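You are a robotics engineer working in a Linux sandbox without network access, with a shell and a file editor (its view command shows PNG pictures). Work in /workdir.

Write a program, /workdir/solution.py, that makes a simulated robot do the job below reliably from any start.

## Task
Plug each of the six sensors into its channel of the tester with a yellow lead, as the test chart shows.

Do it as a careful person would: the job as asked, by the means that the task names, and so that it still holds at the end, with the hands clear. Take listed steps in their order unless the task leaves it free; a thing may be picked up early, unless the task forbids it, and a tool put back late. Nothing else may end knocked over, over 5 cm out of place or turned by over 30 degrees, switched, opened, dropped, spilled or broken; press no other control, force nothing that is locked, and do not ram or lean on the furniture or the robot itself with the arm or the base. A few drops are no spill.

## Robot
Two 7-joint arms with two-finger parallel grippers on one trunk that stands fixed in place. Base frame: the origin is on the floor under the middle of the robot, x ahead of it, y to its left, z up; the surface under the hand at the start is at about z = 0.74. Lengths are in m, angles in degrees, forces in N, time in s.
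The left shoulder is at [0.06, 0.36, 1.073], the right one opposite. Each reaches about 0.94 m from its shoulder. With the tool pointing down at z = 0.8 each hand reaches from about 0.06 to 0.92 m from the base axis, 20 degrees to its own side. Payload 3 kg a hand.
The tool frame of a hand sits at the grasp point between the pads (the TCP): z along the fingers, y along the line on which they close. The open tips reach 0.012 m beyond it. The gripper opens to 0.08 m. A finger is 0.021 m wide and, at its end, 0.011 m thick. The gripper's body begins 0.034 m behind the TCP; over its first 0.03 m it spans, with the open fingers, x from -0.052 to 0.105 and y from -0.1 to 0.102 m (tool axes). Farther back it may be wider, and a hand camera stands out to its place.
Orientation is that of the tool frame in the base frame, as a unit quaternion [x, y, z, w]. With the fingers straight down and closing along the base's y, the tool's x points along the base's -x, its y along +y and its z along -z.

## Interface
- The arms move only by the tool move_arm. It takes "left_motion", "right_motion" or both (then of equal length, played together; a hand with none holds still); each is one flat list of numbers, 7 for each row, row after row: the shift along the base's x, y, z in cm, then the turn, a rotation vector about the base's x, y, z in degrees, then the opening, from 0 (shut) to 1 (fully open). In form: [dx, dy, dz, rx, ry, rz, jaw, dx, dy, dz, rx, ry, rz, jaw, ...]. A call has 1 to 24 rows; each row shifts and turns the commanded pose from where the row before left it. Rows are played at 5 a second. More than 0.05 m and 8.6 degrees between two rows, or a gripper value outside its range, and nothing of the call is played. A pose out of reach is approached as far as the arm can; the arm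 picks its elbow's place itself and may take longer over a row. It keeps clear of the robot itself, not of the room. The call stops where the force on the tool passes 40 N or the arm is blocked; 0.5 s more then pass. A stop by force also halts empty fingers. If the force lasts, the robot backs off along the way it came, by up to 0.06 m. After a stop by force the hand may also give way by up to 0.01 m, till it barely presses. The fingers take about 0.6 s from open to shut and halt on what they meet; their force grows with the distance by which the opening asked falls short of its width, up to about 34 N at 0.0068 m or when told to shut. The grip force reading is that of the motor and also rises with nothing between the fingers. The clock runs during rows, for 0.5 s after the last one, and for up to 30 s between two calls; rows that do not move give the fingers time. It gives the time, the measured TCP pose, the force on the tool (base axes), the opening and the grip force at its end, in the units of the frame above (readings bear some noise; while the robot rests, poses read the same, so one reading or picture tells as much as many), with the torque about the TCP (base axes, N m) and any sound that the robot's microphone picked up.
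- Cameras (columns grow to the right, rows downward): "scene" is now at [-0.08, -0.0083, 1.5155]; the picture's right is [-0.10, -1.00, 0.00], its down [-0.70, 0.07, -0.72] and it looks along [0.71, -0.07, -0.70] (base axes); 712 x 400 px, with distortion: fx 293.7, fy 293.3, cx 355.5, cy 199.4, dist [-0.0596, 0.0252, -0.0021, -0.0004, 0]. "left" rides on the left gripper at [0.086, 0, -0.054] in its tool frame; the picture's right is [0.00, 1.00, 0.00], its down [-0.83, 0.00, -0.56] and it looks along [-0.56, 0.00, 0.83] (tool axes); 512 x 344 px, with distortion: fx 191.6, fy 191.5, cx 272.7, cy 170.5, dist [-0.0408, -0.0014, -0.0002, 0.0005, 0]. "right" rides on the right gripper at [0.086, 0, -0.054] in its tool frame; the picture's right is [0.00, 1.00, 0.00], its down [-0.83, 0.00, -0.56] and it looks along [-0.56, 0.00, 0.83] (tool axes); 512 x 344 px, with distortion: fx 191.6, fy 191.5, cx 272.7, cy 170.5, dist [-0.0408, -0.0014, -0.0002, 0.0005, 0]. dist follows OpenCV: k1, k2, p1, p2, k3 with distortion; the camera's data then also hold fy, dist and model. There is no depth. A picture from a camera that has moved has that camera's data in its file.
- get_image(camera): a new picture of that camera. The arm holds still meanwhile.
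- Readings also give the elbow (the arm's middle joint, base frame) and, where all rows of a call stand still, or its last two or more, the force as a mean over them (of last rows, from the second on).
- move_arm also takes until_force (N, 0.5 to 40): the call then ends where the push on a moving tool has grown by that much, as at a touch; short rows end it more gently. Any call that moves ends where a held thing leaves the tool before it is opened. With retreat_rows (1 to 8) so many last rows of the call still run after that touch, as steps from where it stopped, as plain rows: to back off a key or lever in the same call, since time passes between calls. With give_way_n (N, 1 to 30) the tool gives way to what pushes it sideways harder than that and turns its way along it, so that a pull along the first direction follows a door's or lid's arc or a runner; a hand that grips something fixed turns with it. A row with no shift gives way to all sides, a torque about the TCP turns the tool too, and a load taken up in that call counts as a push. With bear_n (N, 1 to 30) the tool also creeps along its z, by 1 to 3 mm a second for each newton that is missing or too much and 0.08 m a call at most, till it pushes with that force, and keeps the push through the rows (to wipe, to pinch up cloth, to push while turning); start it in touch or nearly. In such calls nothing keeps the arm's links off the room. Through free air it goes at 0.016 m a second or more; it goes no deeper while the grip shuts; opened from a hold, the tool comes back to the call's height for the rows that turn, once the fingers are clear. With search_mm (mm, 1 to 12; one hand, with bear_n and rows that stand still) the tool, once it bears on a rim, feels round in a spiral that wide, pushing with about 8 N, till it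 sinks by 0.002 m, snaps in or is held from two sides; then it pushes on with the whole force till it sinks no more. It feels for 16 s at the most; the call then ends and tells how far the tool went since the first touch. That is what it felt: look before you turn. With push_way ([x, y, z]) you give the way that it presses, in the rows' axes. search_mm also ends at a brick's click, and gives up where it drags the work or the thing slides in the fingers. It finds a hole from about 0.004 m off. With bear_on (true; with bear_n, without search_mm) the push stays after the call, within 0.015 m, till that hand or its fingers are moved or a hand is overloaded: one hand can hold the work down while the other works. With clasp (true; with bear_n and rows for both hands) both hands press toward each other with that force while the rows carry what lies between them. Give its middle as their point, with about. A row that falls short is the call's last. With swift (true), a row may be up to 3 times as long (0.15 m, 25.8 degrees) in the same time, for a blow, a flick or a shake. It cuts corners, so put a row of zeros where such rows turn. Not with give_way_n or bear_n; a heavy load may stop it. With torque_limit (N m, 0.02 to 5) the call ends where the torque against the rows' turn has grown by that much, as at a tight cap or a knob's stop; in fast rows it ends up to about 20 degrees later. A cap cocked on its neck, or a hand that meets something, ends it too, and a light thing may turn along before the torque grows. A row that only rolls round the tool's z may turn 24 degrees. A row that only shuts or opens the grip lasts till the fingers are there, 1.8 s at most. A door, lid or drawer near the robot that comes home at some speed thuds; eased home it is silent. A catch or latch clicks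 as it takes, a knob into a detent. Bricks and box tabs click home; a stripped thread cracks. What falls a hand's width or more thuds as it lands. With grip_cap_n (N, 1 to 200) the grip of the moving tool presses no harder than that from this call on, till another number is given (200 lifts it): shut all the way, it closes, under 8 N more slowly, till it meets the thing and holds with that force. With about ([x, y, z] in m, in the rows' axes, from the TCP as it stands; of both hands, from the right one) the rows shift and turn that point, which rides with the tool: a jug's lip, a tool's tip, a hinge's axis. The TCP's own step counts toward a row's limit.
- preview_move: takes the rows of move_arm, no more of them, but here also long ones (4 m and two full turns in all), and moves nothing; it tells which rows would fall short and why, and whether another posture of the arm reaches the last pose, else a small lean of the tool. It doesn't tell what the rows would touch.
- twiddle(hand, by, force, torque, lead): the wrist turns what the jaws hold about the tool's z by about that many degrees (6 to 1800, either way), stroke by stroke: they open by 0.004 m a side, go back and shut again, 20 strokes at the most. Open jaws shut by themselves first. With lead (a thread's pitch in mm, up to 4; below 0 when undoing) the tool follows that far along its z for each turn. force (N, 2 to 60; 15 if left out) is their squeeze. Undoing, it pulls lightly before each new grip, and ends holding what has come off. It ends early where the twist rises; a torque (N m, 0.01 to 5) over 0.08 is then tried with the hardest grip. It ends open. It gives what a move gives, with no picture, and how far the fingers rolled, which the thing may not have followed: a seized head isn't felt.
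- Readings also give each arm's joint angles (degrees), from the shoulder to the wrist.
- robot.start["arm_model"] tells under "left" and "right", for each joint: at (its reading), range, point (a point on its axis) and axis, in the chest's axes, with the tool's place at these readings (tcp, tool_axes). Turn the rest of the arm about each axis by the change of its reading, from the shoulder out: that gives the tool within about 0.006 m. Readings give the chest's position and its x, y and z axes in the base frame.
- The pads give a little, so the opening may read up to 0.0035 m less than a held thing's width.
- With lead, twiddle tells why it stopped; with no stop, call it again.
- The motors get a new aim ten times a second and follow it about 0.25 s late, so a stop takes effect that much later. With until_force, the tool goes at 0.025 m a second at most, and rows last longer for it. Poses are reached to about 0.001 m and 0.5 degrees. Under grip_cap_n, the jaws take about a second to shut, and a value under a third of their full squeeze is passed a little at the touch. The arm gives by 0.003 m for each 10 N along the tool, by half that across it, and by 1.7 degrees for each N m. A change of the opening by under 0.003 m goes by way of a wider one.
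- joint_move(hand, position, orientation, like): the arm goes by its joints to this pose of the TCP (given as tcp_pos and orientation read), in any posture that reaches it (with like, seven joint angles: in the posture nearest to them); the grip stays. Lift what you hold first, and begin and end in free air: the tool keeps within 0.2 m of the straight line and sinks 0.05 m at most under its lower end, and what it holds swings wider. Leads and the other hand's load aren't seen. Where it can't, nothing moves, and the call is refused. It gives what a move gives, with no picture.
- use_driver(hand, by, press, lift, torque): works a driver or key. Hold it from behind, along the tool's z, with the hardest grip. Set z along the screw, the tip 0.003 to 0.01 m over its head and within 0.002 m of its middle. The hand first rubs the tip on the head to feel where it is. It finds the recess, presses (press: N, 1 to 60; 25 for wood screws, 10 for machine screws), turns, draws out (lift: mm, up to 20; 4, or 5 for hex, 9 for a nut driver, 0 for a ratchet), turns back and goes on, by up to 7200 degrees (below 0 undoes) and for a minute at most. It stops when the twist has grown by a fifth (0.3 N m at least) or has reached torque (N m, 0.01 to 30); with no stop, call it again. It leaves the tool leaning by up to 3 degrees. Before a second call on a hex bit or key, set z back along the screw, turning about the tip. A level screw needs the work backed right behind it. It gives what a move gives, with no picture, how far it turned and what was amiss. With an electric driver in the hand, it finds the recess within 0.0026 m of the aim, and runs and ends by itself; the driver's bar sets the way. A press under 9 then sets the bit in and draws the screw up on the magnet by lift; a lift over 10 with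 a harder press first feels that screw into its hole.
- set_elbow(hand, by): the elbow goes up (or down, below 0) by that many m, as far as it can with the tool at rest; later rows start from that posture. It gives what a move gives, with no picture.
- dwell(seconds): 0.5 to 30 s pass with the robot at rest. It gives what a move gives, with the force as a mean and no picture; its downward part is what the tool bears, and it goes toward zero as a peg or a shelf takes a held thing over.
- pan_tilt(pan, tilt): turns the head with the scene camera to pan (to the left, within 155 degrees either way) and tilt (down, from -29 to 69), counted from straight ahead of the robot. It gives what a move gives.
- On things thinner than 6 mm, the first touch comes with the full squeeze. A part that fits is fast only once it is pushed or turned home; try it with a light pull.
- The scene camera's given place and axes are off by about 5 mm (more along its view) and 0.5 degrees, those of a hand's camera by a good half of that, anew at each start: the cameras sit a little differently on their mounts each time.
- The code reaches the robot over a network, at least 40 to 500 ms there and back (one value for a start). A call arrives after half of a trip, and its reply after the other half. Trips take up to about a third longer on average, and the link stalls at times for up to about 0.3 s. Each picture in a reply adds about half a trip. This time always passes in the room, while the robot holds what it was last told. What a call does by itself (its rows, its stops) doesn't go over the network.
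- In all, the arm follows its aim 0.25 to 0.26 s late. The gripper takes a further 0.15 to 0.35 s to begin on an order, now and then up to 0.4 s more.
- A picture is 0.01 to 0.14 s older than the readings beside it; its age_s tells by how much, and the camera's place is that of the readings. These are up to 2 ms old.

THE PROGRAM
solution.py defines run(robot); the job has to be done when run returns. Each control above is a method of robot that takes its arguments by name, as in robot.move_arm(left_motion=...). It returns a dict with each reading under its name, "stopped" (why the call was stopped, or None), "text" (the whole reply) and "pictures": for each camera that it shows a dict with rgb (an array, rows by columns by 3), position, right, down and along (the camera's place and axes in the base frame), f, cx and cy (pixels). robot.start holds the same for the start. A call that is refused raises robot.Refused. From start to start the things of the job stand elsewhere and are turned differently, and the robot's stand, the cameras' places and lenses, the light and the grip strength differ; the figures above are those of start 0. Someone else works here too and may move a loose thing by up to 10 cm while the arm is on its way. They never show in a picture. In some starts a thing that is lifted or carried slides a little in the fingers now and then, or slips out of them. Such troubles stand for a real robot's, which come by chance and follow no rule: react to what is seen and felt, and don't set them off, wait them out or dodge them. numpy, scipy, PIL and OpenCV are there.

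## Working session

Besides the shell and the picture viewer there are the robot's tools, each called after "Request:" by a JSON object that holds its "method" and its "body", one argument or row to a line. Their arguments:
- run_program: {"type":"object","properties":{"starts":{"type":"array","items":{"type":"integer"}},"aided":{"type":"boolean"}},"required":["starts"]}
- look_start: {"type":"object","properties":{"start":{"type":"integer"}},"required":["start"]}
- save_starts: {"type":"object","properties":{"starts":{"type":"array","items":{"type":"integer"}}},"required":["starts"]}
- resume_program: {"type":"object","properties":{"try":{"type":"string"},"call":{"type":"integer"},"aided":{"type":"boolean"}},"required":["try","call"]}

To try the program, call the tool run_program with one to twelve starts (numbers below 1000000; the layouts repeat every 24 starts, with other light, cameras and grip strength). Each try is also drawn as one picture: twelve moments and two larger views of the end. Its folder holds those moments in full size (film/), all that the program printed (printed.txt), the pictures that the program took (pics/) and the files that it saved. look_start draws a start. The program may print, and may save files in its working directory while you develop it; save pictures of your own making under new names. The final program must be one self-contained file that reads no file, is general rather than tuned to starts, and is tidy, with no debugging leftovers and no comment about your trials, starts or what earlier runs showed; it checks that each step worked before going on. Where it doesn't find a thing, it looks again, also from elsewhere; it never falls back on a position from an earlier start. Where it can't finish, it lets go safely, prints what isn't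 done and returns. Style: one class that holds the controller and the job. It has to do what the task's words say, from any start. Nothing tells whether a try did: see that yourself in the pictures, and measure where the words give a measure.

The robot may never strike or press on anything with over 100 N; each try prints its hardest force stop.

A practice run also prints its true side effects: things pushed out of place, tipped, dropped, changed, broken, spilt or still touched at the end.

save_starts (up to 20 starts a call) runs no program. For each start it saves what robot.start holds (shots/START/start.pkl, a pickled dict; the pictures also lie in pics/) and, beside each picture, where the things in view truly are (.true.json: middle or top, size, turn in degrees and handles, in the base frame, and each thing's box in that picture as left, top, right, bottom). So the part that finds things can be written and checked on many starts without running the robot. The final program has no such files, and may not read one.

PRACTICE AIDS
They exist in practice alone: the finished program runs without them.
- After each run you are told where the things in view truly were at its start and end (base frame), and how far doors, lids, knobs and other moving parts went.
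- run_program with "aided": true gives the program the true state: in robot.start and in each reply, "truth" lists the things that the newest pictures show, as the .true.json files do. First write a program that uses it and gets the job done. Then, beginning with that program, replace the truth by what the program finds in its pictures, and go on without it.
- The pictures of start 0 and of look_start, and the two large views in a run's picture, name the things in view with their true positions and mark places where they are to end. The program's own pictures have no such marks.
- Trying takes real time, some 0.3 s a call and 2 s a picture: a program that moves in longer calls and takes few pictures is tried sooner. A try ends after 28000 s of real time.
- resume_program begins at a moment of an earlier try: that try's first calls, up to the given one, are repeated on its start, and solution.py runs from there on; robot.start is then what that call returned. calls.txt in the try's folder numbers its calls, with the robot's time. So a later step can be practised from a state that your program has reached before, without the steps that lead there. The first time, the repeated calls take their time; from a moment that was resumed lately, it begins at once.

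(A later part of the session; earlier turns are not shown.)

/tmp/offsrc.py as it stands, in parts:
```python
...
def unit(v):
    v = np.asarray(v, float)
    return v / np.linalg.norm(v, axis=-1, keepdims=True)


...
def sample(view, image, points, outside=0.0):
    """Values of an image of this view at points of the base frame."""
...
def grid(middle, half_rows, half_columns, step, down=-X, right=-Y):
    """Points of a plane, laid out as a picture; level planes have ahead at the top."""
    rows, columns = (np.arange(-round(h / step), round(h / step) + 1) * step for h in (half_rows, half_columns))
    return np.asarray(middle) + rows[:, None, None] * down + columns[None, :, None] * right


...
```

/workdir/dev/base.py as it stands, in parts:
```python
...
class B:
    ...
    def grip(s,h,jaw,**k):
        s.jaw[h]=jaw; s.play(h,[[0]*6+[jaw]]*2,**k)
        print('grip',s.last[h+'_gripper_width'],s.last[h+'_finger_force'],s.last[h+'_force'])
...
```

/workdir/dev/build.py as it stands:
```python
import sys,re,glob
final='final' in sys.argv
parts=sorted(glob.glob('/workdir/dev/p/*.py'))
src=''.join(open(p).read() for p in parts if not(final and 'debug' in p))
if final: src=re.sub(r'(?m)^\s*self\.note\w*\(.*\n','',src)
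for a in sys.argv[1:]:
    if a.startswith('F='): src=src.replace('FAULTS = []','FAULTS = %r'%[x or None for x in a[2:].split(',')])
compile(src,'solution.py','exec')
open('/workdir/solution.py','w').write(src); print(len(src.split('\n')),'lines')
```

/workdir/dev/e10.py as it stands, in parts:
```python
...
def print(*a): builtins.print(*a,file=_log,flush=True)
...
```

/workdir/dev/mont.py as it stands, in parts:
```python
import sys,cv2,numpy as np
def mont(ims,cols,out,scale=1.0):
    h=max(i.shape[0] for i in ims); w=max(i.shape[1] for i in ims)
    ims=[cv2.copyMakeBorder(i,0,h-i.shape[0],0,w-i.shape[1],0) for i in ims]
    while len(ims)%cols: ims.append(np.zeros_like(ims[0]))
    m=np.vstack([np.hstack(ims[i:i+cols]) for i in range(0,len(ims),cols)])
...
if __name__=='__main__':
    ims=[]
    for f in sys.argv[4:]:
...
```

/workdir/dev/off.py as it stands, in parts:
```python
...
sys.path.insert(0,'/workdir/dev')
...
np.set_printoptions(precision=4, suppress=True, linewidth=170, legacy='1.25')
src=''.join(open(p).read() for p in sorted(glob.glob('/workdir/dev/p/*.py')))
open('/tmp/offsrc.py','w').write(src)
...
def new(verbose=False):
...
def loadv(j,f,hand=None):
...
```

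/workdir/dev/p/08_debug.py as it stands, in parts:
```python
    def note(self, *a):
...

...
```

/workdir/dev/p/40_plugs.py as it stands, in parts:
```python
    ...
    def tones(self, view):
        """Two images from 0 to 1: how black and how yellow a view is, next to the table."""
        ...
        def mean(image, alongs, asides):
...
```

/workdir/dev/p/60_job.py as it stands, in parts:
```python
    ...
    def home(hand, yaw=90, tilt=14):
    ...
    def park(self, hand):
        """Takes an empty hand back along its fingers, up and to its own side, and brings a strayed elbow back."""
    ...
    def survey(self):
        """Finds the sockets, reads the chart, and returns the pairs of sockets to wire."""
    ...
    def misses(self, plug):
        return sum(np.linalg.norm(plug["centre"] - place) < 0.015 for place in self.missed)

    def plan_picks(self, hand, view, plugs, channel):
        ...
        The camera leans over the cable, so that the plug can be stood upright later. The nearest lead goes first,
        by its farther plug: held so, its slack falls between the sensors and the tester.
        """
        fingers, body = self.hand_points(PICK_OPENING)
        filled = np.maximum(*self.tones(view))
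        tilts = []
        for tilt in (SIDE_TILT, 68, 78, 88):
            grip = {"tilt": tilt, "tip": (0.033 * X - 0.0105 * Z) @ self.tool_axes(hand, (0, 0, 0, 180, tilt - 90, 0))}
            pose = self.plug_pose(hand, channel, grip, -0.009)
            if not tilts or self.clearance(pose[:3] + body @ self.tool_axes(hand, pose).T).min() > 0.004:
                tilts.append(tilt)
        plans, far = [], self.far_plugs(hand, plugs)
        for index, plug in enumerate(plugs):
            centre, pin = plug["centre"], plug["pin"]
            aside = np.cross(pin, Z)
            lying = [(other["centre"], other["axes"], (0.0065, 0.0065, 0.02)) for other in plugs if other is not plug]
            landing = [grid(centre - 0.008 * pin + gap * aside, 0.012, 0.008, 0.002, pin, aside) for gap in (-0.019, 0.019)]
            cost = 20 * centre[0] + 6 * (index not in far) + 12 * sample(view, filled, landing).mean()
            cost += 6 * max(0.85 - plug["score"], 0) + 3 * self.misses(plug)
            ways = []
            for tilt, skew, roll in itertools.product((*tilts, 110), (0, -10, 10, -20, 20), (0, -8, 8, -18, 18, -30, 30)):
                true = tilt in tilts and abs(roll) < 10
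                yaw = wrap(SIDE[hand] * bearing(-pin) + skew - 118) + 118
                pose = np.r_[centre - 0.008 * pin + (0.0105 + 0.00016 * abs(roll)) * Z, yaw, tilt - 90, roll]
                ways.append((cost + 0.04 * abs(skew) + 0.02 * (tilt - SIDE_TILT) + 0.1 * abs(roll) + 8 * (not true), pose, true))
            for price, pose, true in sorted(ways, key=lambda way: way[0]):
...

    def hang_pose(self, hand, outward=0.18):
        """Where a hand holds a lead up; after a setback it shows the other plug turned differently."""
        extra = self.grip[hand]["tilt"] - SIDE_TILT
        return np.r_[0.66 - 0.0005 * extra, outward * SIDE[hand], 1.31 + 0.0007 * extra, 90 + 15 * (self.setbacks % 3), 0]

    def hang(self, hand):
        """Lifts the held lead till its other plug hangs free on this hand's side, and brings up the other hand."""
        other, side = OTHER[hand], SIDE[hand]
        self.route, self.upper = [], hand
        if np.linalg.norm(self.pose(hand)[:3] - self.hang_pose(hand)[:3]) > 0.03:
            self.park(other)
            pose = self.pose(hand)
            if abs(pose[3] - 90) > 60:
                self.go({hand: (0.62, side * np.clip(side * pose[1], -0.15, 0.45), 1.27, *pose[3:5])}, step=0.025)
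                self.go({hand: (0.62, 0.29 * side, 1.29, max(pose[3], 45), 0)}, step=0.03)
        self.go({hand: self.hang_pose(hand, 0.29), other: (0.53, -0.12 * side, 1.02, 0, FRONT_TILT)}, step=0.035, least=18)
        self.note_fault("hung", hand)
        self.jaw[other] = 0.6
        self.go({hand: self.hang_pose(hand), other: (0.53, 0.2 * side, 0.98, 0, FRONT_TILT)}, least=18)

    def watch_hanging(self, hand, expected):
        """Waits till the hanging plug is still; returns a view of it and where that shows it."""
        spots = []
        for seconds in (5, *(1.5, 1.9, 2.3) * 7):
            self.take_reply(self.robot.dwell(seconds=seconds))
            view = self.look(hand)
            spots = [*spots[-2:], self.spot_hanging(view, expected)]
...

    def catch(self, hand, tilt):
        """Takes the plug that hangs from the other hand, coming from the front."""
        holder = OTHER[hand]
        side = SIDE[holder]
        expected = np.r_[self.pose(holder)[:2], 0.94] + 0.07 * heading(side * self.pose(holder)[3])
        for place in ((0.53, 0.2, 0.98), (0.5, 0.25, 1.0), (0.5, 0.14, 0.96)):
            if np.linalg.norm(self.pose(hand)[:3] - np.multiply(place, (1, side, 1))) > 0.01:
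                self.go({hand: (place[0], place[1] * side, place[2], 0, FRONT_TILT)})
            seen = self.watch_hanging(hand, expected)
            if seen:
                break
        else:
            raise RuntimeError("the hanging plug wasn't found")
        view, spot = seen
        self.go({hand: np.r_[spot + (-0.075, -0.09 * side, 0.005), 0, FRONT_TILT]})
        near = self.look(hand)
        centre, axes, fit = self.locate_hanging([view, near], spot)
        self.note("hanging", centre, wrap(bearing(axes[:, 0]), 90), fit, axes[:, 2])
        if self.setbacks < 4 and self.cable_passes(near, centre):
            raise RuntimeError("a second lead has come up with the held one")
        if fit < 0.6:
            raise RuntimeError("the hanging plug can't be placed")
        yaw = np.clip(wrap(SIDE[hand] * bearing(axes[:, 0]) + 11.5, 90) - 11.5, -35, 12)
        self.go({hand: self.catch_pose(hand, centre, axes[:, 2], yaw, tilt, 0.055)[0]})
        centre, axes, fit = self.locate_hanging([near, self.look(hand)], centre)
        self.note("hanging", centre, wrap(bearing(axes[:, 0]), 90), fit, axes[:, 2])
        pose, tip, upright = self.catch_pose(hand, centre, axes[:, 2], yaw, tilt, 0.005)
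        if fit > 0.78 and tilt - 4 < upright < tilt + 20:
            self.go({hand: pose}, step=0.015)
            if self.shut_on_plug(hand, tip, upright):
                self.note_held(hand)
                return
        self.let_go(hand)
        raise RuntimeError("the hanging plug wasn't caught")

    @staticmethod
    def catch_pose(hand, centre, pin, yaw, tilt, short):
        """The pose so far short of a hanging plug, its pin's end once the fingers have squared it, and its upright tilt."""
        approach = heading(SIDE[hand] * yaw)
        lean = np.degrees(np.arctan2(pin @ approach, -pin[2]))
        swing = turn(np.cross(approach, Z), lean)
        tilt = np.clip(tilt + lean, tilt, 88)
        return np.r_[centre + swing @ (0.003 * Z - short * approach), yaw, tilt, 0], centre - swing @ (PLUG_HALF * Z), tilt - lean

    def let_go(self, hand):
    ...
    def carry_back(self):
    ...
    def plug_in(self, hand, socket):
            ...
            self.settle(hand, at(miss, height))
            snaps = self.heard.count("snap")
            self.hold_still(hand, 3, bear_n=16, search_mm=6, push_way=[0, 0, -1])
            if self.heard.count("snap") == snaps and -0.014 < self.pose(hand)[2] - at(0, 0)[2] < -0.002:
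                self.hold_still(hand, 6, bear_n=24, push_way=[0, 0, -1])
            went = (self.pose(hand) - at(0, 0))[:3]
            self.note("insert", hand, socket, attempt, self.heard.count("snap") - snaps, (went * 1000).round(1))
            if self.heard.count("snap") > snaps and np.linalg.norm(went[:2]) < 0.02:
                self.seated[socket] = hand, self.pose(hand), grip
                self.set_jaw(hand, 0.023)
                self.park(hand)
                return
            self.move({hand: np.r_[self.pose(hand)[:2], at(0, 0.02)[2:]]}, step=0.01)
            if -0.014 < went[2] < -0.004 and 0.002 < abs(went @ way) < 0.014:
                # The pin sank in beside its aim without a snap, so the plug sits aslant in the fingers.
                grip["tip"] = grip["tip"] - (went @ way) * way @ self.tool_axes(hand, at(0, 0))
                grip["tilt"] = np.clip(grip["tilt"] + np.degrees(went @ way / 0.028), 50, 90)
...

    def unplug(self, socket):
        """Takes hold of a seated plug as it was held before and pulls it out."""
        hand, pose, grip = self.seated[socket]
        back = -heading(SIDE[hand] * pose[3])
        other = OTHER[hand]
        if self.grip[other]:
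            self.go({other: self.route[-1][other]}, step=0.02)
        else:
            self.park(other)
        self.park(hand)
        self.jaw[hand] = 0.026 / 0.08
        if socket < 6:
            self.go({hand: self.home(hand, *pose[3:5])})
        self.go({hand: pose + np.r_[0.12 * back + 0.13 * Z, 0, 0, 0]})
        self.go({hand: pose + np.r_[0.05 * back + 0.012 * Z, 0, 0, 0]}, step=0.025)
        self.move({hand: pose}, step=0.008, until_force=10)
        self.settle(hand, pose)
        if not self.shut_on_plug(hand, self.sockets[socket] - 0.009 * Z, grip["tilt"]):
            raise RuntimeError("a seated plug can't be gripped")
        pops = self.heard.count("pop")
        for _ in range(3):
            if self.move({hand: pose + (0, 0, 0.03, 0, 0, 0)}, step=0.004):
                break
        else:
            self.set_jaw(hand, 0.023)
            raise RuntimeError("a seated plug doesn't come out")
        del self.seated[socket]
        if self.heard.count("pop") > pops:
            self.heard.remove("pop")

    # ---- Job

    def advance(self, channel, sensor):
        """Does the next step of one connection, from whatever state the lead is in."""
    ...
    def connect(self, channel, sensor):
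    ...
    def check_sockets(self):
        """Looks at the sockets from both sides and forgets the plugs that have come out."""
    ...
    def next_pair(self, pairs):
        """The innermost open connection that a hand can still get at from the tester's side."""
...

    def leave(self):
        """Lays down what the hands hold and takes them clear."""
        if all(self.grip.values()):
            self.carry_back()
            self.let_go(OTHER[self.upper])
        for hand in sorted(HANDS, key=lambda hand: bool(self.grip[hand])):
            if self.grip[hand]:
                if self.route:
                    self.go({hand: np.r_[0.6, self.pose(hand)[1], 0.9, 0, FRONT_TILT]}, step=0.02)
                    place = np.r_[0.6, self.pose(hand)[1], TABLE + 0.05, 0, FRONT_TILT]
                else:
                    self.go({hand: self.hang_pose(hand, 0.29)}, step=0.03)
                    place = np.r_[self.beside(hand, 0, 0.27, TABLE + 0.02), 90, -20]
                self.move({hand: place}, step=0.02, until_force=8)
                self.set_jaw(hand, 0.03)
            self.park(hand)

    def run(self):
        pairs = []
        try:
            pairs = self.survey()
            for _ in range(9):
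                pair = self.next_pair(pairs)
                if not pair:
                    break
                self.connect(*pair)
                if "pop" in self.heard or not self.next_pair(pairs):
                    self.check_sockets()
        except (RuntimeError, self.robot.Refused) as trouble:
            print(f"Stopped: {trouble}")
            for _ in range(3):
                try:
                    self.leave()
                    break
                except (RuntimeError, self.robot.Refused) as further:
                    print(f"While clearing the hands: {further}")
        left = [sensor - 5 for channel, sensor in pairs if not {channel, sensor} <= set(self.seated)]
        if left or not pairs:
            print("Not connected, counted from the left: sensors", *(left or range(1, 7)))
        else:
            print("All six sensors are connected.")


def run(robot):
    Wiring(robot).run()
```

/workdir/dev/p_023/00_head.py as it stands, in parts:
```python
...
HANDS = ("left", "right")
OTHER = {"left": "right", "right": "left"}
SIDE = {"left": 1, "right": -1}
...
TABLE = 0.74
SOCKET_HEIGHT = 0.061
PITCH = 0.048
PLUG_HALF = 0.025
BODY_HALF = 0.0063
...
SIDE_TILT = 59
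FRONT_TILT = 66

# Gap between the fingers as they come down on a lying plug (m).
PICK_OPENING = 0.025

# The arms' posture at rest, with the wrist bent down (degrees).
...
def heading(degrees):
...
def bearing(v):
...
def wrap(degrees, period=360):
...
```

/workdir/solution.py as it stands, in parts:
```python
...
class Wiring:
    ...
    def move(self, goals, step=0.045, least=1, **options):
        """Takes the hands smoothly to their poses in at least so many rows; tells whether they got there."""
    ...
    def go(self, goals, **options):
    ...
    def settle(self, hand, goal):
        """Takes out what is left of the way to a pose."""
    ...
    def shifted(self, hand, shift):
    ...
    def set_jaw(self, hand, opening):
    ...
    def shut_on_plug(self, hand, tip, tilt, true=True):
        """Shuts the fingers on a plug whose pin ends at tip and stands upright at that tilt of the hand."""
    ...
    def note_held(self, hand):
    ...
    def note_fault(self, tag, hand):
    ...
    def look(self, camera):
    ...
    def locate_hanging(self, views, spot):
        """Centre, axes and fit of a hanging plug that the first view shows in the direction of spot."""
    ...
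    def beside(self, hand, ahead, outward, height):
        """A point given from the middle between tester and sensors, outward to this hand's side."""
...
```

View /workdir/v/a.png

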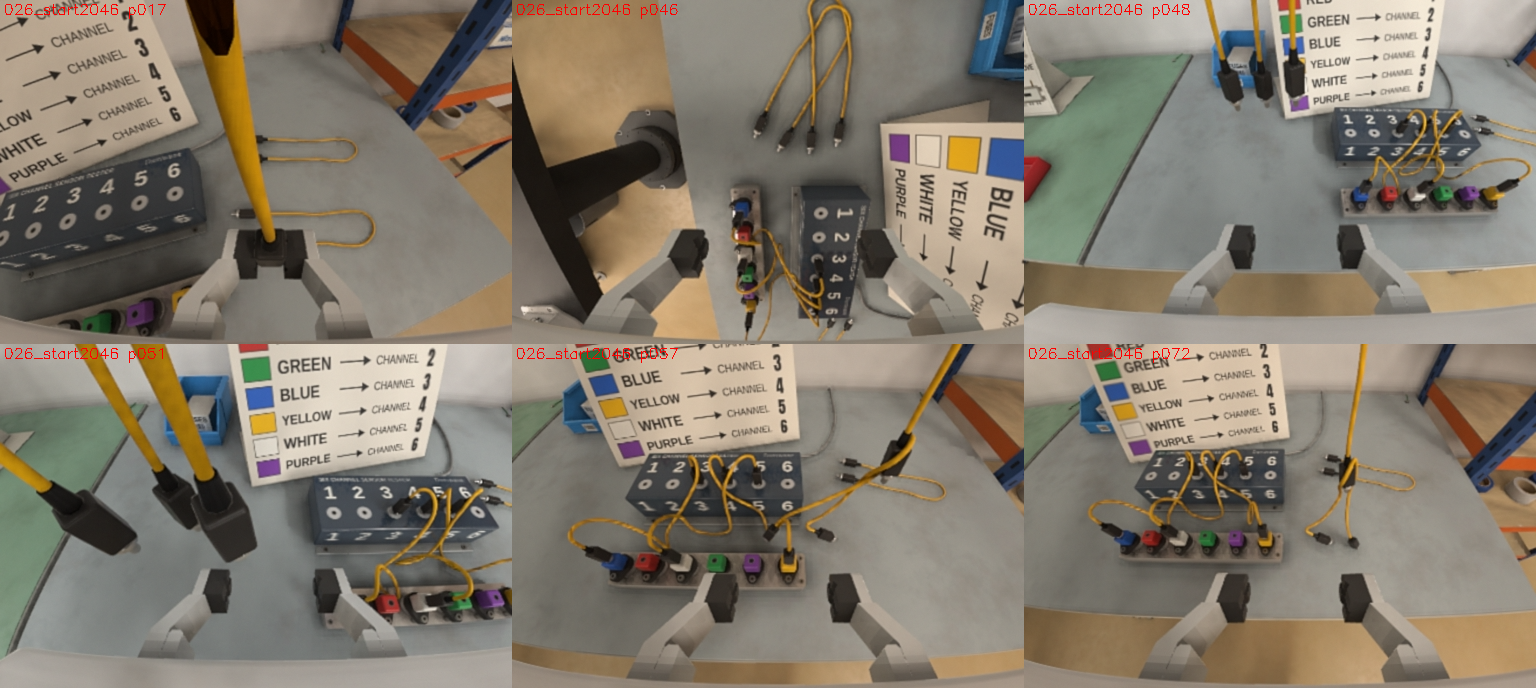

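```bash
cd /workdir/dev; cat > t23.py <<'EOF'
from off import *
import re
def strands(self, view, centre):
    aside = unit(np.cross(Z, centre - view["place"]))
    face = sample(view, self.tones(view)[1], grid(centre, 0.07, 0.09, 0.0005, -Z, aside))
    thick = ndimage.binary_opening(face > 0.6, np.ones((9, 4)))
    above = (np.diff(thick[:70].astype(int), axis=1, prepend=0) > 0).sum(1) > 1
    below = thick[100:, 110:251].any(1)
    return above.mean(), below.mean()
W=[]
for d in sorted(glob.glob('/workdir/runs/02[0-36]_*')):
    last=None; n=0; three=[]
    for l in open(d+'/log.txt'):
        m=re.search(r'pic (\d+) (\w+)',l)
        if m:
            last=(int(m[1]),m[2])
            if l.count('([')>2: three.append(last[0])
        m=re.search(r' hanging \[(.*?)\] \S+ (\S+)(?: \[(.*?)\])?',l)
        if m and float(m[2])>0.5:
            c=np.array(m[1].split(),float)
            j=new(); v=loadv(j,f'{d}/p{last[0]:03d}.pkl',last[1])
            w=strands(j,v,c); W.append(w)
            if w[0]>0.5 or w[1]>0.65: print(d[-13:],last,np.round(w,2),m[2][:4],c[2])
    if three: print('three',d[-13:],three)
print(len(W),np.percentile(W,[50,95,99,100],axis=0))
EOF
OMP_NUM_THREADS=1 timeout 550 python3 t23.py; for d in ../runs/01[6-9]_*; do n=$(grep -c "pic .*(\[.*(\[.*(\[" $d/log.txt 2>/dev/null); [ "$n" != "0" ] && echo $d $n; done | head; ls ../runs | cut -c1-3 | uniq -c | tail -14
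```

```text
020_start2018 (34, 'right') [0.53 0.59] 0.95 0.9324
020_start2018 (87, 'right') [0.57 0.02] 0.92 0.9369
020_start2020 (65, 'left') [0.51 0.  ] 0.93 0.9394
020_start2021 (25, 'right') [0.53 0.37] 0.96 0.935
021_start2025 (66, 'right') [0.69 0.  ] 0.95 0.9387
021_start2028 (66, 'right') [0.51 0.  ] 0.90 0.9409
021_start2033 (72, 'right') [0.51 0.02] 0.96 0.9394
021_start2044 (66, 'right') [0.56 0.01] 0.95 0.9409
023_start3003 (51, 'right') [0.53 0.01] 0.95 0.9418
023_start3005 (22, 'right') [0.56 0.34] 0.90 0.931
023_start3005 (37, 'right') [0.63 0.  ] 0.71 0.9411
023_start3005 (55, 'right') [0.54 0.  ] 0.93 0.9377
023_start3007 (28, 'right') [0.24 1.  ] 0.63 0.9194
023_start3007 (29, 'right') [0.43 1.  ] 0.73 0.9169
023_start3009 (51, 'right') [0.6  0.01] 0.95 0.9397
023_start3011 (51, 'right') [0.54 0.  ] 0.92 0.9319
026_start2042 (17, 'left') [0.   0.85] 0.94 0.9384
026_start2042 (28, 'right') [0.21 0.82] 0.95 0.9413
026_start2042 (37, 'left') [0.   0.81] 0.95 0.9397
026_start2042 (43, 'left') [0.   0.96] 0.93 0.9421
026_start2042 (80, 'right') [0.61 0.01] 0.94 0.9399
026_start2043 (30, 'right') [0.   0.71] 0.93 0.9399
026_start2043 (52, 'right') [0.56 0.  ] 0.95 0.9406
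026_start2043 (75, 'left') [0.57 0.07] 0.93 0.9518
026_start2043 (90, 'left') [0.53 0.07] 0.94 0.9516
026_start2043 (105, 'left') [0.53 0.07] 0.94 0.9519
026_start2046 (31, 'right') [0.37 0.69] 0.91 0.9448
026_start2046 (52, 'right') [1.  0.1] 0.95 0.9861
026_start2046 (57, 'left') [0.03 1.  ] 0.63 0.9236
026_start2046 (61, 'left') [0. 1.] 0.73 0.9392
026_start2046 (65, 'left') [0. 1.] 0.72 0.9378
026_start2046 (69, 'left') [0. 1.] 0.64 0.9272
026_start2046 (73, 'left') [0. 1.] 0.67 0.9335
026_start2046 (74, 'left') [0.57 1.  ] 0.71 0.934
026_start2046 (78, 'left') [0. 1.] 0.67 0.9349
026_start2046 (79, 'left') [0.17 1.  ] 0.76 0.9324
026_start2046 (83, 'left') [0. 1.] 0.68 0.9348
026_start2046 (84, 'left') [0.17 1.  ] 0.89 0.933
three 026_start2046 [48, 49, 50, 51, 52, 53]
641 [[0.0571 0.    ]
 [0.4571 0.4475]
 [0.5714 1.    ]
 [1.     1.    ]]
      6 014
      1 015
     12 016
     12 017
      3 018
      4 019
      8 020
     12 021
     12 022
     12 023
      1 024
      1 025
      6 026
      1 027
```

```bash
cd /workdir/dev; cat > ed.py <<'EOF'
def sub(f,a,b):
    f='/workdir/dev/p/'+f; s=open(f).read(); assert s.count(a)==1,(f,a,s.count(a)); open(f,'w').write(s.replace(a,b))
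def func(f,name,new):
    import re
    f='/workdir/dev/p/'+f; s=open(f).read()
    m=re.search(r'(?ms)^    def %s\(.*?(?=^    (?:def |@|# ----)|^def |\Z)'%name,s); assert m,name
    open(f,'w').write(s[:m.start()]+new.strip('\n')+'\n\n'+s[m.end():])
P='40_plugs.py'; J='60_job.py'
EOF
python3 - <<'EOF'
from ed import *
func(P,'cable_passes','''
    def tangled(self, view, centre):
        """Whether a second cable hangs beside or below a hanging plug."""
        aside = unit(np.cross(Z, centre - view["place"]))
        face = sample(view, self.tones(view)[1], grid(centre, 0.07, 0.1, 0.0005, -Z, aside))
        near = ndimage.binary_opening(face > 0.6, np.ones((9, 5)))
        above = (np.diff(near[:80].astype(int), prepend=0) > 0).sum(1)
        self.note("tangle", (above > 1).sum(), (above > 0).sum(), near[100:, 130:271].any(1).mean())
        return (above > 1).sum() > 0.85 * (above > 0).sum() or near[100:, 130:271].any(1).mean() > 0.85
''')
EOF
cat > t23.py <<'EOF'
from off import *
import re
W=[]
for d in sorted(glob.glob('/workdir/runs/02[0-36]_*')):
    last=None
    for l in open(d+'/log.txt'):
        m=re.search(r'pic (\d+) (\w+)',l)
        if m: last=(int(m[1]),m[2])
        m=re.search(r' hanging \[(.*?)\] \S+ (\S+)(?: \[(.*?)\])?',l)
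        if m and float(m[2])>0.5:
            c=np.array(m[1].split(),float)
            j=new(); v=loadv(j,f'{d}/p{last[0]:03d}.pkl',last[1]); j.note=lambda *a:W.append((a[1]/max(a[2],1),a[3],a[2]))
            t=j.tangled(v,c); w=W[-1]
            if w[0]>0.55 or w[1]>0.6 or (d[-4:]=='2046' and last[0]==51): print(d[-13:],last,t,np.round(w,2),m[2][:4],c[2])
print(len(W),np.percentile(W,[50,95,99,100],axis=0))
EOF
OMP_NUM_THREADS=1 timeout 550 python3 t23.py
```

```text
020_start2018 (87, 'right') False [ 0.57  0.02 80.  ] 0.92 0.9369
021_start2025 (66, 'right') False [ 0.71  0.   80.  ] 0.95 0.9387
021_start2028 (26, 'right') False [ 0.18  0.61 80.  ] 0.93 0.9384
021_start2033 (72, 'right') False [ 0.57  0.02 80.  ] 0.96 0.9394
021_start2044 (66, 'right') False [ 0.6   0.01 80.  ] 0.95 0.9409
023_start3005 (37, 'right') False [ 0.66  0.   80.  ] 0.71 0.9411
023_start3007 (28, 'right') True [ 0.21  1.   80.  ] 0.63 0.9194
023_start3007 (29, 'right') True [ 0.4  1.  80. ] 0.73 0.9169
023_start3009 (51, 'right') False [ 0.57  0.01 80.  ] 0.95 0.9397
023_start3011 (25, 'right') False [ 0.57  0.21 80.  ] 0.94 0.939
023_start3011 (51, 'right') False [ 0.68  0.   80.  ] 0.92 0.9319
023_start3011 (65, 'right') False [ 0.59  0.   80.  ] 0.93 0.9348
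026_start2042 (80, 'right') False [ 0.65  0.01 80.  ] 0.94 0.9399
026_start2043 (52, 'right') False [ 0.57  0.   80.  ] 0.95 0.9406
026_start2046 (51, 'right') False [ 0.62  0.24 37.  ] 0.95 0.9862
026_start2046 (52, 'right') True [ 1.    0.09 80.  ] 0.95 0.9861
026_start2046 (57, 'left') True [ 0.05  1.   80.  ] 0.63 0.9236
026_start2046 (61, 'left') True [ 0.  1. 80.] 0.73 0.9392
026_start2046 (65, 'left') True [ 0.  1. 80.] 0.72 0.9378
026_start2046 (69, 'left') True [ 0.  1. 80.] 0.64 0.9272
026_start2046 (73, 'left') True [ 0.  1. 80.] 0.67 0.9335
026_start2046 (74, 'left') True [ 0.52  1.   80.  ] 0.71 0.934
026_start2046 (78, 'left') True [ 0.  1. 80.] 0.67 0.9349
026_start2046 (79, 'left') True [ 0.12  1.   80.  ] 0.76 0.9324
026_start2046 (83, 'left') True [ 0.  1. 80.] 0.68 0.9348
026_start2046 (84, 'left') True [ 0.12  1.   80.  ] 0.89 0.933
641 [[ 0.1125  0.     80.    ]
 [ 0.5     0.337  80.    ]
 [ 0.595   1.     80.    ]
 [ 1.      1.     80.    ]]
```

```bash
cd /workdir/dev; python3 - <<'EOF'
from ed import *
func(J,'hang_pose','''
    def hang_pose(self, hand, outward=0.18):
        """Where a hand holds a lead up; after a setback it shows the other plug turned differently."""
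        extra = self.grip[hand]["tilt"] - SIDE_TILT
        yaw = (90, 105, 120, 140, 70)[self.setbacks % 5]
        return np.r_[0.66 - 0.0005 * extra, outward * SIDE[hand], 1.31 + 0.0007 * extra, yaw, 0]

    def lift_clear(self, hand):
        """Lifts the held lead high and over to this hand's side, with the other hand out of the way."""
        other, side = OTHER[hand], SIDE[hand]
        self.route, self.upper = [], hand
        pose = self.pose(hand)
        if np.linalg.norm(pose[:3] - self.hang_pose(hand)[:3]) < 0.03:
            return
        self.park(other)
        if side * pose[1] < 0:
            self.go({other: self.shifted(other, (-0.04, -0.15 * side, 0))})
        if abs(pose[3] - 90) > 60 or side * pose[1] < 0:
            self.go({hand: (0.62, side * np.clip(side * pose[1], -0.15, 0.45), 1.27, *pose[3:5])}, step=0.025)
            self.go({hand: (0.62, 0.29 * side, 1.29, max(pose[3], 45), 0)}, step=0.03)
''')
func(J,'hang','''
    def hang(self, hand):
        """Lets the held lead hang free on this hand's side and brings up the other hand."""
        other, side = OTHER[hand], SIDE[hand]
        self.lift_clear(hand)
        self.go({hand: self.hang_pose(hand, 0.29), other: (0.53, -0.12 * side, 1.02, 0, FRONT_TILT)}, step=0.035, least=18)
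        self.note_fault("hung", hand)
        self.jaw[other] = 0.6
        self.go({hand: self.hang_pose(hand), other: (0.53, 0.2 * side, 0.98, 0, FRONT_TILT)}, least=18)

    def lay_down(self, hand):
        """Lays the hanging lead out on the table on this hand's side, to be taken by another plug next time."""
        self.park(OTHER[hand])
        tilt = min(self.grip[hand]["tilt"] - 90, 0)
        self.move({hand: np.r_[self.beside(hand, 0.02, 0.35, 1.25), 60, 0]}, step=0.03)
        self.move({hand: np.r_[self.beside(hand, 0.02, 0.35, 1.05), 60, 0]}, step=0.02)
        self.move({hand: np.r_[self.beside(hand, -0.09, 0.25, TABLE + 0.06), 60, tilt]}, step=0.02)
        self.move({hand: self.shifted(hand, -0.042 * Z)}, step=0.005, until_force=6)
        self.missed += [self.pose(hand)[:3] * (1, 1, 0) + TABLE * Z] * 3
        self.set_jaw(hand, 0.03)
''')
func(J,'catch','''
    def catch(self, hand, tilt):
        """Takes the plug that hangs from the other hand, coming from the front."""
        holder = OTHER[hand]
        side = SIDE[holder]
        expected = np.r_[self.pose(holder)[:2], 0.94] + 0.07 * heading(side * self.pose(holder)[3])
        for place in ((0.53, 0.2, 0.98), (0.5, 0.25, 1.0), (0.5, 0.14, 0.96)):
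            if np.linalg.norm(self.pose(hand)[:3] - np.multiply(place, (1, side, 1))) > 0.01:
                self.go({hand: (place[0], place[1] * side, place[2], 0, FRONT_TILT)})
            seen = self.watch_hanging(hand, expected)
            if seen:
                break
        else:
            raise RuntimeError("the hanging plug wasn't found")
        view, spot = seen
        self.go({hand: np.r_[spot + (-0.075, -0.09 * side, 0.005), 0, FRONT_TILT]})
        near = self.look(hand)
        centre, axes, fit = self.locate_hanging([view, near], spot)
        self.note("hanging", centre, wrap(bearing(axes[:, 0]), 90), fit, axes[:, 2])
        tangled = self.tangled(near, centre)
        if fit > 0.6 and not tangled:
            yaw = np.clip(wrap(SIDE[hand] * bearing(axes[:, 0]) + 11.5, 90) - 11.5, -35, 12)
            self.go({hand: self.catch_pose(hand, centre, axes[:, 2], yaw, tilt, 0.055)[0]})
            front = self.look(hand)
            centre, axes, fit = self.locate_hanging([near, front], centre)
            self.note("hanging", centre, wrap(bearing(axes[:, 0]), 90), fit, axes[:, 2])
            tangled = self.tangled(front, centre)
            pose, tip, upright = self.catch_pose(hand, centre, axes[:, 2], yaw, tilt, 0.005)
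            if fit > 0.78 and not tangled and 53 < upright < 88:
                self.go({hand: pose}, step=0.015)
                if self.shut_on_plug(hand, tip, upright):
                    self.note_held(hand)
                    return
            self.let_go(hand)
        self.note("tangled", tangled)
        if tangled or self.setbacks == 5:
            self.lay_down(holder)
        raise RuntimeError("a second lead came up with the held one" if tangled else "the hanging plug wasn't caught")
''')
sub(J,"tilt = np.clip(tilt + lean, tilt, 88)","tilt = np.clip(tilt + lean, tilt, 92)")
sub(J,"swing @ (0.003 * Z - short * approach)","swing @ (GRIP_HEIGHT * Z - short * approach)")
sub('00_head.py','''# Gap between the fingers as they come down on a lying plug (m).
PICK_OPENING = 0.025
''','''# Gap between the fingers as they come down on a lying plug, and how far above its centre an upright one is held (m).
PICK_OPENING = 0.025
GRIP_HEIGHT = 0.0055
''')
sub(J,"self.seated[socket] = hand, self.pose(hand), grip","self.seated[socket] = hand")
func(J,'unplug','''
    def unplug(self, socket):
        """Takes hold of a seated plug with the hand that put it in and pulls it out."""
        hand = self.seated[socket]
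        other = OTHER[hand]
        yaw, tilt = (270, SIDE_TILT) if socket < 6 else (0, FRONT_TILT)
        back = -heading(SIDE[hand] * yaw)
        pose, tip, _ = self.catch_pose(hand, self.sockets[socket] + (PLUG_HALF - SEAT_DEPTH) * Z, -Z, yaw, tilt, 0.005)
        if self.grip[other]:
            self.go({other: self.route[-1][other]}, step=0.02)
        else:
            self.park(other)
        self.park(hand)
        self.jaw[hand] = 0.026 / 0.08
        if socket < 6:
            self.go({hand: self.home(hand, yaw, tilt)})
        self.go({hand: pose + np.r_[0.12 * back + 0.13 * Z, 0, 0, 0]})
        self.go({hand: pose + np.r_[0.05 * back + 0.012 * Z, 0, 0, 0]}, step=0.025)
        self.move({hand: pose}, step=0.008, until_force=10)
        self.settle(hand, pose)
        if not self.shut_on_plug(hand, tip, tilt):
            raise RuntimeError("a seated plug can't be gripped")
        pops = self.heard.count("pop")
        for _ in range(3):
            if self.move({hand: pose + (0, 0, 0.03, 0, 0, 0)}, step=0.004):
                break
        else:
            self.set_jaw(hand, 0.023)
            raise RuntimeError("a seated plug doesn't come out")
        del self.seated[socket]
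        if self.heard.count("pop") > pops:
            self.heard.remove("pop")
''')
sub('00_head.py',"SOCKET_HEIGHT = 0.061\n","SOCKET_HEIGHT = 0.061\nSEAT_DEPTH = 0.009\n")
sub(J,"channel, grip, -0.009)","channel, grip, -SEAT_DEPTH)")
func(J,'leave','''
    def leave(self):
        """Lays down what the hands hold and takes them clear."""
        if all(self.grip.values()):
            self.carry_back()
            self.let_go(OTHER[self.upper])
        for hand in HANDS:
            if self.grip[hand] and self.route:
                self.move({hand: np.r_[0.6, self.pose(hand)[1], 0.9, 0, FRONT_TILT]}, step=0.02)
                self.move({hand: self.shifted(hand, -0.1 * Z)}, step=0.01, until_force=8)
                self.set_jaw(hand, 0.03)
            elif self.grip[hand]:
                self.lift_clear(hand)
                self.lay_down(hand)
        for hand in HANDS:
            self.park(hand)
''')
func(J,'run','''
    def clear_hands(self):
        """Tries to leave in good order; failing that, opens the hands where they are and draws them back."""
        for attempt in range(4):
            try:
                if attempt > 1:
                    for hand in HANDS:
                        self.set_jaw(hand, 0.03)
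                self.leave()
                return
            except (RuntimeError, self.robot.Refused) as trouble:
                print(f"While clearing the hands: {trouble}")

    def run(self):
        pairs = []
        try:
            pairs = self.survey()
            for _ in range(9):
                pair = self.next_pair(pairs)
                if not pair:
                    break
                self.connect(*pair)
                if "pop" in self.heard or not self.next_pair(pairs):
                    self.check_sockets()
        except (RuntimeError, self.robot.Refused) as trouble:
            print(f"Stopped: {trouble}")
            self.clear_hands()
        left = [sensor - 5 for channel, sensor in pairs if not {channel, sensor} <= set(self.seated)]
        if left or not pairs:
            print("Not connected, counted from the left: sensors", *(left or range(1, 7)))
        else:
            print("All six sensors are connected.")

''')
s=open('p/60_job.py').read().replace('connected.")\n\ndef run','connected.")\n\n\ndef run'); open('p/60_job.py','w').write(s)
sub(J,'return sum(np.linalg.norm(plug["centre"] - place) < 0.015 for place in self.missed)','return sum(np.linalg.norm(plug["centre"] - place) < 0.02 for place in self.missed)')
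EOF
python3 build.py; tail -12 p/60_job.py
cat > exp_tangle.py <<'EOF'
import subprocess
subprocess.run(['python3','/workdir/dev/build.py'])
s=open('/workdir/solution.py').read()
s=s.replace('cost = 20 * centre[0] + 6 * (index not in far)','cost = 20 * abs(centre[0] - 0.72) + 6 * (index not in far)')
s=s.replace('''            for _ in range(9):
                pair = self.next_pair(pairs)''','''            for _ in range(1):
                pair = [p for p in pairs if p[0] == 2][0]''')
open('/workdir/solution.py','w').write(s)
EOF
python3 exp_tangle.py
```

```text
1150 lines
        except (RuntimeError, self.robot.Refused) as trouble:
            print(f"Stopped: {trouble}")
            self.clear_hands()
        left = [sensor - 5 for channel, sensor in pairs if not {channel, sensor} <= set(self.seated)]
        if left or not pairs:
            print("Not connected, counted from the left: sensors", *(left or range(1, 7)))
        else:
            print("All six sensors are connected.")


def run(robot):
    Wiring(robot).run()
1150 lines
```

Request:
{"method": "run_program", "body": {
  "starts": [2046,2070,2094,3007,2071,2095],
  "aided": true
}}

```text
start 2046: the program ran to its end; ended at 171 s after 76 calls; force stops 0; side effects: none; picture: runs/028_start2046/film.png
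truly, at the start (base frame, m): test lead middle [0.602, 0.345, 0.743]; test plug middle [0.585, 0.226, 0.747], turned 100.0 degrees; test plug middle [0.633, 0.229, 0.747], turned 79.0 degrees; test lead middle [0.762, 0.313, 0.744]; test plug middle [0.681, 0.225, 0.747], turned 140.0 degrees; test plug middle [0.722, 0.2, 0.747], turned 177.0 degrees; test lead middle [0.788, 0.322, 0.746]; test plug middle [0.766, 0.198, 0.747], turned 88.0 degrees; test plug middle [0.812, 0.213, 0.747], turned 111.0 degrees; test lead middle [0.571, -0.4, 0.743]; test plug middle [0.61, -0.287, 0.747], turned -97.0 degrees; test plug middle [0.651, -0.311, 0.747], turned -126.0 degrees; test lead middle [0.689, -0.343, 0.743]; test plug middle [0.698, -0.224, 0.747], turned -100.0 degrees; test plug middle [0.744, -0.237, 0.747], turned -119.0 degrees; test lead middle [0.835, -0.395, 0.743]
truly, at the end (base frame, m): test lead middle [0.602, 0.345, 0.743]; test plug middle [0.585, 0.226, 0.747], turned 100.0 degrees; test plug middle [0.633, 0.229, 0.747], turned 79.0 degrees; test lead middle [0.689, 0.003, 0.832]; test plug middle [0.649, 0.09, 0.817], turned -91.0 degrees; test plug middle [0.78, -0.006, 0.817], turned -93.0 degrees; test lead middle [0.764, 0.377, 0.743]; test plug middle [0.784, 0.251, 0.747], turned -79.0 degrees; test plug middle [0.757, 0.279, 0.747], turned 68.0 degrees; test lead middle [0.571, -0.4, 0.743]; test plug middle [0.61, -0.287, 0.747], turned -97.0 degrees; test plug middle [0.651, -0.311, 0.747], turned -126.0 degrees; test lead middle [0.689, -0.343, 0.743]; test plug middle [0.698, -0.224, 0.747], turned -100.0 degrees; test plug middle [0.744, -0.237, 0.747], turned -119.0 degrees; test lead middle [0.835, -0.395, 0.743]
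Not connected, counted from the left: sensors 2 3 4 5 6

start 2070: the program ran to its end; ended at 282 s after 126 calls; force stops 0; side effects: none; picture: runs/028_start2070/film.png
truly, at the start (base frame, m): test lead middle [0.602, 0.345, 0.743]; test plug middle [0.585, 0.226, 0.747], turned 100.0 degrees; test plug middle [0.633, 0.229, 0.747], turned 79.0 degrees; test lead middle [0.762, 0.313, 0.744]; test plug middle [0.681, 0.225, 0.747], turned 140.0 degrees; test plug middle [0.722, 0.2, 0.747], turned 177.0 degrees; test lead middle [0.788, 0.322, 0.746]; test plug middle [0.766, 0.198, 0.747], turned 88.0 degrees; test plug middle [0.812, 0.213, 0.747], turned 111.0 degrees; test lead middle [0.571, -0.4, 0.743]; test plug middle [0.61, -0.287, 0.747], turned -97.0 degrees; test plug middle [0.651, -0.311, 0.747], turned -126.0 degrees; test lead middle [0.689, -0.343, 0.743]; test plug middle [0.698, -0.224, 0.747], turned -100.0 degrees; test plug middle [0.744, -0.237, 0.747], turned -119.0 degrees; test lead middle [0.835, -0.395, 0.743]
truly, at the end (base frame, m): test lead middle [0.602, 0.345, 0.743]; test plug middle [0.585, 0.226, 0.747], turned 105.0 degrees; test plug middle [0.634, 0.229, 0.747], turned 32.0 degrees; test lead middle [0.509, 0.346, 0.729]; test plug middle [0.624, 0.326, 0.751], turned -101.0 degrees; test plug middle [0.584, 0.304, 0.753], turned 173.0 degrees; test lead middle [0.719, 0.037, 0.813]; test plug middle [0.78, -0.006, 0.818], turned 91.0 degrees; test plug middle [0.65, 0.089, 0.817], turned 91.0 degrees; test lead middle [0.571, -0.4, 0.743]; test plug middle [0.61, -0.287, 0.747], turned -97.0 degrees; test plug middle [0.651, -0.311, 0.747], turned -126.0 degrees; test lead middle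 [0.689, -0.343, 0.743]; test plug middle [0.698, -0.224, 0.747], turned -100.0 degrees; test plug middle [0.744, -0.237, 0.747], turned -119.0 degrees; test lead middle [0.835, -0.395, 0.743]
118 !! setback a second lead came up with the held one
140 !! setback something is in the way of the fingers
Not connected, counted from the left: sensors 2 3 4 5 6

start 2094: the program ran to its end; ended at 196 s after 78 calls; force stops 0; side effects: none; picture: runs/028_start2094/film.png
truly, at the start (base frame, m): test lead middle [0.602, 0.345, 0.743]; test plug middle [0.585, 0.226, 0.747], turned 100.0 degrees; test plug middle [0.633, 0.229, 0.747], turned 79.0 degrees; test lead middle [0.762, 0.313, 0.744]; test plug middle [0.681, 0.225, 0.747], turned 140.0 degrees; test plug middle [0.722, 0.2, 0.747], turned 177.0 degrees; test lead middle [0.788, 0.322, 0.746]; test plug middle [0.766, 0.198, 0.747], turned 88.0 degrees; test plug middle [0.812, 0.213, 0.747], turned 111.0 degrees; test lead middle [0.571, -0.4, 0.743]; test plug middle [0.61, -0.287, 0.747], turned -97.0 degrees; test plug middle [0.651, -0.311, 0.747], turned -126.0 degrees; test lead middle [0.689, -0.343, 0.743]; test plug middle [0.698, -0.224, 0.747], turned -100.0 degrees; test plug middle [0.744, -0.237, 0.747], turned -119.0 degrees; test lead middle [0.835, -0.395, 0.743]
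truly, at the end (base frame, m): test lead middle [0.602, 0.345, 0.743]; test plug middle [0.585, 0.226, 0.747], turned 100.0 degrees; test plug middle [0.633, 0.229, 0.747], turned 79.0 degrees; test lead middle [0.702, -0.07, 0.856]; test plug middle [0.717, -0.053, 0.753], turned -40.0 degrees; test plug middle [0.779, -0.006, 0.818], turned -91.0 degrees; test lead middle [0.665, -0.024, 0.857]; test plug middle [0.695, -0.013, 0.75], turned -136.0 degrees; test plug middle [0.65, 0.09, 0.817], turned -91.0 degrees; test lead middle [0.571, -0.4, 0.743]; test plug middle [0.61, -0.287, 0.747], turned -97.0 degrees; test plug middle [0.651, -0.311, 0.747], turned -126.0 degrees; test lead middle [0.689, -0.343, 0.743]; test plug middle [0.698, -0.224, 0.747], turned -100.0 degrees; test plug middle [0.744, -0.237, 0.747], turned -119.0 degrees; test lead middle [0.835, -0.395, 0.743]
Not connected, counted from the left: sensors 2 3 4 5 6

start 3007: the program ran to its end; ended at 172 s after 78 calls; force stops 0; side effects: none; picture: runs/028_start3007/film.png
truly, at the start (base frame, m): test lead middle [0.624, 0.328, 0.743]; test plug middle [0.614, 0.209, 0.747], turned 89.0 degrees; test plug middle [0.662, 0.215, 0.747], turned 96.0 degrees; test lead middle [0.639, 0.243, 0.744]; test plug middle [0.684, 0.132, 0.747], turned 81.0 degrees; test plug middle [0.724, 0.158, 0.747], turned 23.0 degrees; test lead middle [0.79, 0.32, 0.743]; test plug middle [0.767, 0.202, 0.747], turned 97.0 degrees; test plug middle [0.815, 0.203, 0.747], turned 76.0 degrees; test lead middle [0.648, -0.411, 0.743]; test plug middle [0.616, -0.296, 0.747], turned -80.0 degrees; test plug middle [0.664, -0.293, 0.747], turned -99.0 degrees; test lead middle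 [0.732, -0.341, 0.743]; test plug middle [0.699, -0.226, 0.747], turned -80.0 degrees; test plug middle [0.747, -0.223, 0.747], turned -99.0 degrees; test lead middle [0.871, -0.334, 0.743]
truly, at the end (base frame, m): test lead middle [0.667, 0.345, 0.744]; test plug middle [0.633, 0.234, 0.748], turned 66.0 degrees; test plug middle [0.656, 0.23, 0.747], turned -93.0 degrees; test lead middle [0.716, 0.034, 0.813]; test plug middle [0.65, 0.09, 0.817], turned -91.0 degrees; test plug middle [0.78, -0.006, 0.817], turned -91.0 degrees; test lead middle [0.79, 0.32, 0.743]; test plug middle [0.767, 0.202, 0.747], turned 97.0 degrees; test plug middle [0.815, 0.203, 0.747], turned 76.0 degrees; test lead middle [0.648, -0.411, 0.743]; test plug middle [0.616, -0.296, 0.747], turned -80.0 degrees; test plug middle [0.664, -0.293, 0.747], turned -99.0 degrees; test lead middle [0.732, -0.341, 0.743]; test plug middle [0.699, -0.226, 0.747], turned -80.0 degrees; test plug middle [0.747, -0.223, 0.747], turned -99.0 degrees; test lead middle [0.871, -0.334, 0.743]
Not connected, counted from the left: sensors 2 3 4 5 6

start 2071: the program ran to its end; ended at 168 s after 76 calls; force stops 0; side effects: none; picture: runs/028_start2071/film.png
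truly, at the start (base frame, m): test lead middle [0.624, 0.328, 0.743]; test plug middle [0.614, 0.209, 0.747], turned 89.0 degrees; test plug middle [0.662, 0.215, 0.747], turned 96.0 degrees; test lead middle [0.639, 0.243, 0.744]; test plug middle [0.684, 0.132, 0.747], turned 81.0 degrees; test plug middle [0.724, 0.158, 0.747], turned 23.0 degrees; test lead middle [0.79, 0.32, 0.743]; test plug middle [0.767, 0.202, 0.747], turned 97.0 degrees; test plug middle [0.815, 0.203, 0.747], turned 76.0 degrees; test lead middle [0.648, -0.411, 0.743]; test plug middle [0.616, -0.296, 0.747], turned -80.0 degrees; test plug middle [0.664, -0.293, 0.747], turned -99.0 degrees; test lead middle [0.732, -0.341, 0.743]; test plug middle [0.699, -0.226, 0.747], turned -80.0 degrees; test plug middle [0.747, -0.223, 0.747], turned -99.0 degrees; test lead middle [0.871, -0.334, 0.743]
truly, at the end (base frame, m): test lead middle [0.636, 0.348, 0.756]; test plug middle [0.648, 0.231, 0.747], turned 11.0 degrees; test plug middle [0.663, 0.237, 0.747], turned 13.0 degrees; test lead middle [0.716, 0.034, 0.813]; test plug middle [0.65, 0.09, 0.817], turned -90.0 degrees; test plug middle [0.78, -0.006, 0.817], turned -91.0 degrees; test lead middle [0.79, 0.32, 0.743]; test plug middle [0.767, 0.202, 0.747], turned 97.0 degrees; test plug middle [0.815, 0.203, 0.747], turned 76.0 degrees; test lead middle [0.648, -0.411, 0.743]; test plug middle [0.616, -0.296, 0.747], turned -80.0 degrees; test plug middle [0.664, -0.293, 0.747], turned -99.0 degrees; test lead middle [0.732, -0.341, 0.743]; test plug middle [0.699, -0.226, 0.747], turned -80.0 degrees; test plug middle [0.747, -0.223, 0.747], turned -99.0 degrees; test lead middle [0.871, -0.334, 0.743]
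Not connected, counted from the left: sensors 2 3 4 5 6

start 2095: the program ran to its end; ended at 262 s after 112 calls; force stops 0; side effects: none; picture: runs/028_start2095/film.png
truly, at the start (base frame, m): test lead middle [0.624, 0.328, 0.743]; test plug middle [0.614, 0.209, 0.747], turned 89.0 degrees; test plug middle [0.662, 0.215, 0.747], turned 96.0 degrees; test lead middle [0.639, 0.243, 0.744]; test plug middle [0.684, 0.132, 0.747], turned 81.0 degrees; test plug middle [0.724, 0.158, 0.747], turned 23.0 degrees; test lead middle [0.79, 0.32, 0.743]; test plug middle [0.767, 0.202, 0.747], turned 97.0 degrees; test plug middle [0.815, 0.203, 0.747], turned 76.0 degrees; test lead middle [0.648, -0.411, 0.743]; test plug middle [0.616, -0.296, 0.747], turned -80.0 degrees; test plug middle [0.664, -0.293, 0.747], turned -99.0 degrees; test lead middle [0.732, -0.341, 0.743]; test plug middle [0.699, -0.226, 0.747], turned -80.0 degrees; test plug middle [0.747, -0.223, 0.747], turned -99.0 degrees; test lead middle [0.871, -0.334, 0.743]
truly, at the end (base frame, m): test lead middle [0.684, -0.005, 0.898]; test plug middle [0.78, -0.007, 0.818], turned 1.0 degrees; test plug middle [0.65, 0.09, 0.817], turned -180.0 degrees; test lead middle [0.763, 0.314, 0.748]; test plug middle [0.808, 0.493, 0.747], turned -92.0 degrees; test plug middle [0.624, 0.209, 0.751], turned 49.0 degrees; test lead middle [0.791, 0.32, 0.743]; test plug middle [0.767, 0.202, 0.747], turned -101.0 degrees; test plug middle [0.816, 0.203, 0.747], turned -21.0 degrees; test lead middle [0.648, -0.411, 0.743]; test plug middle [0.616, -0.296, 0.747], turned -80.0 degrees; test plug middle [0.664, -0.293, 0.747], turned -99.0 degrees; test lead middle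 [0.732, -0.341, 0.743]; test plug middle [0.699, -0.226, 0.747], turned -80.0 degrees; test plug middle [0.747, -0.223, 0.747], turned -99.0 degrees; test lead middle [0.871, -0.334, 0.743]
132 !! setback a second lead came up with the held one
Not connected, counted from the left: sensors 2 3 4 5 6
```

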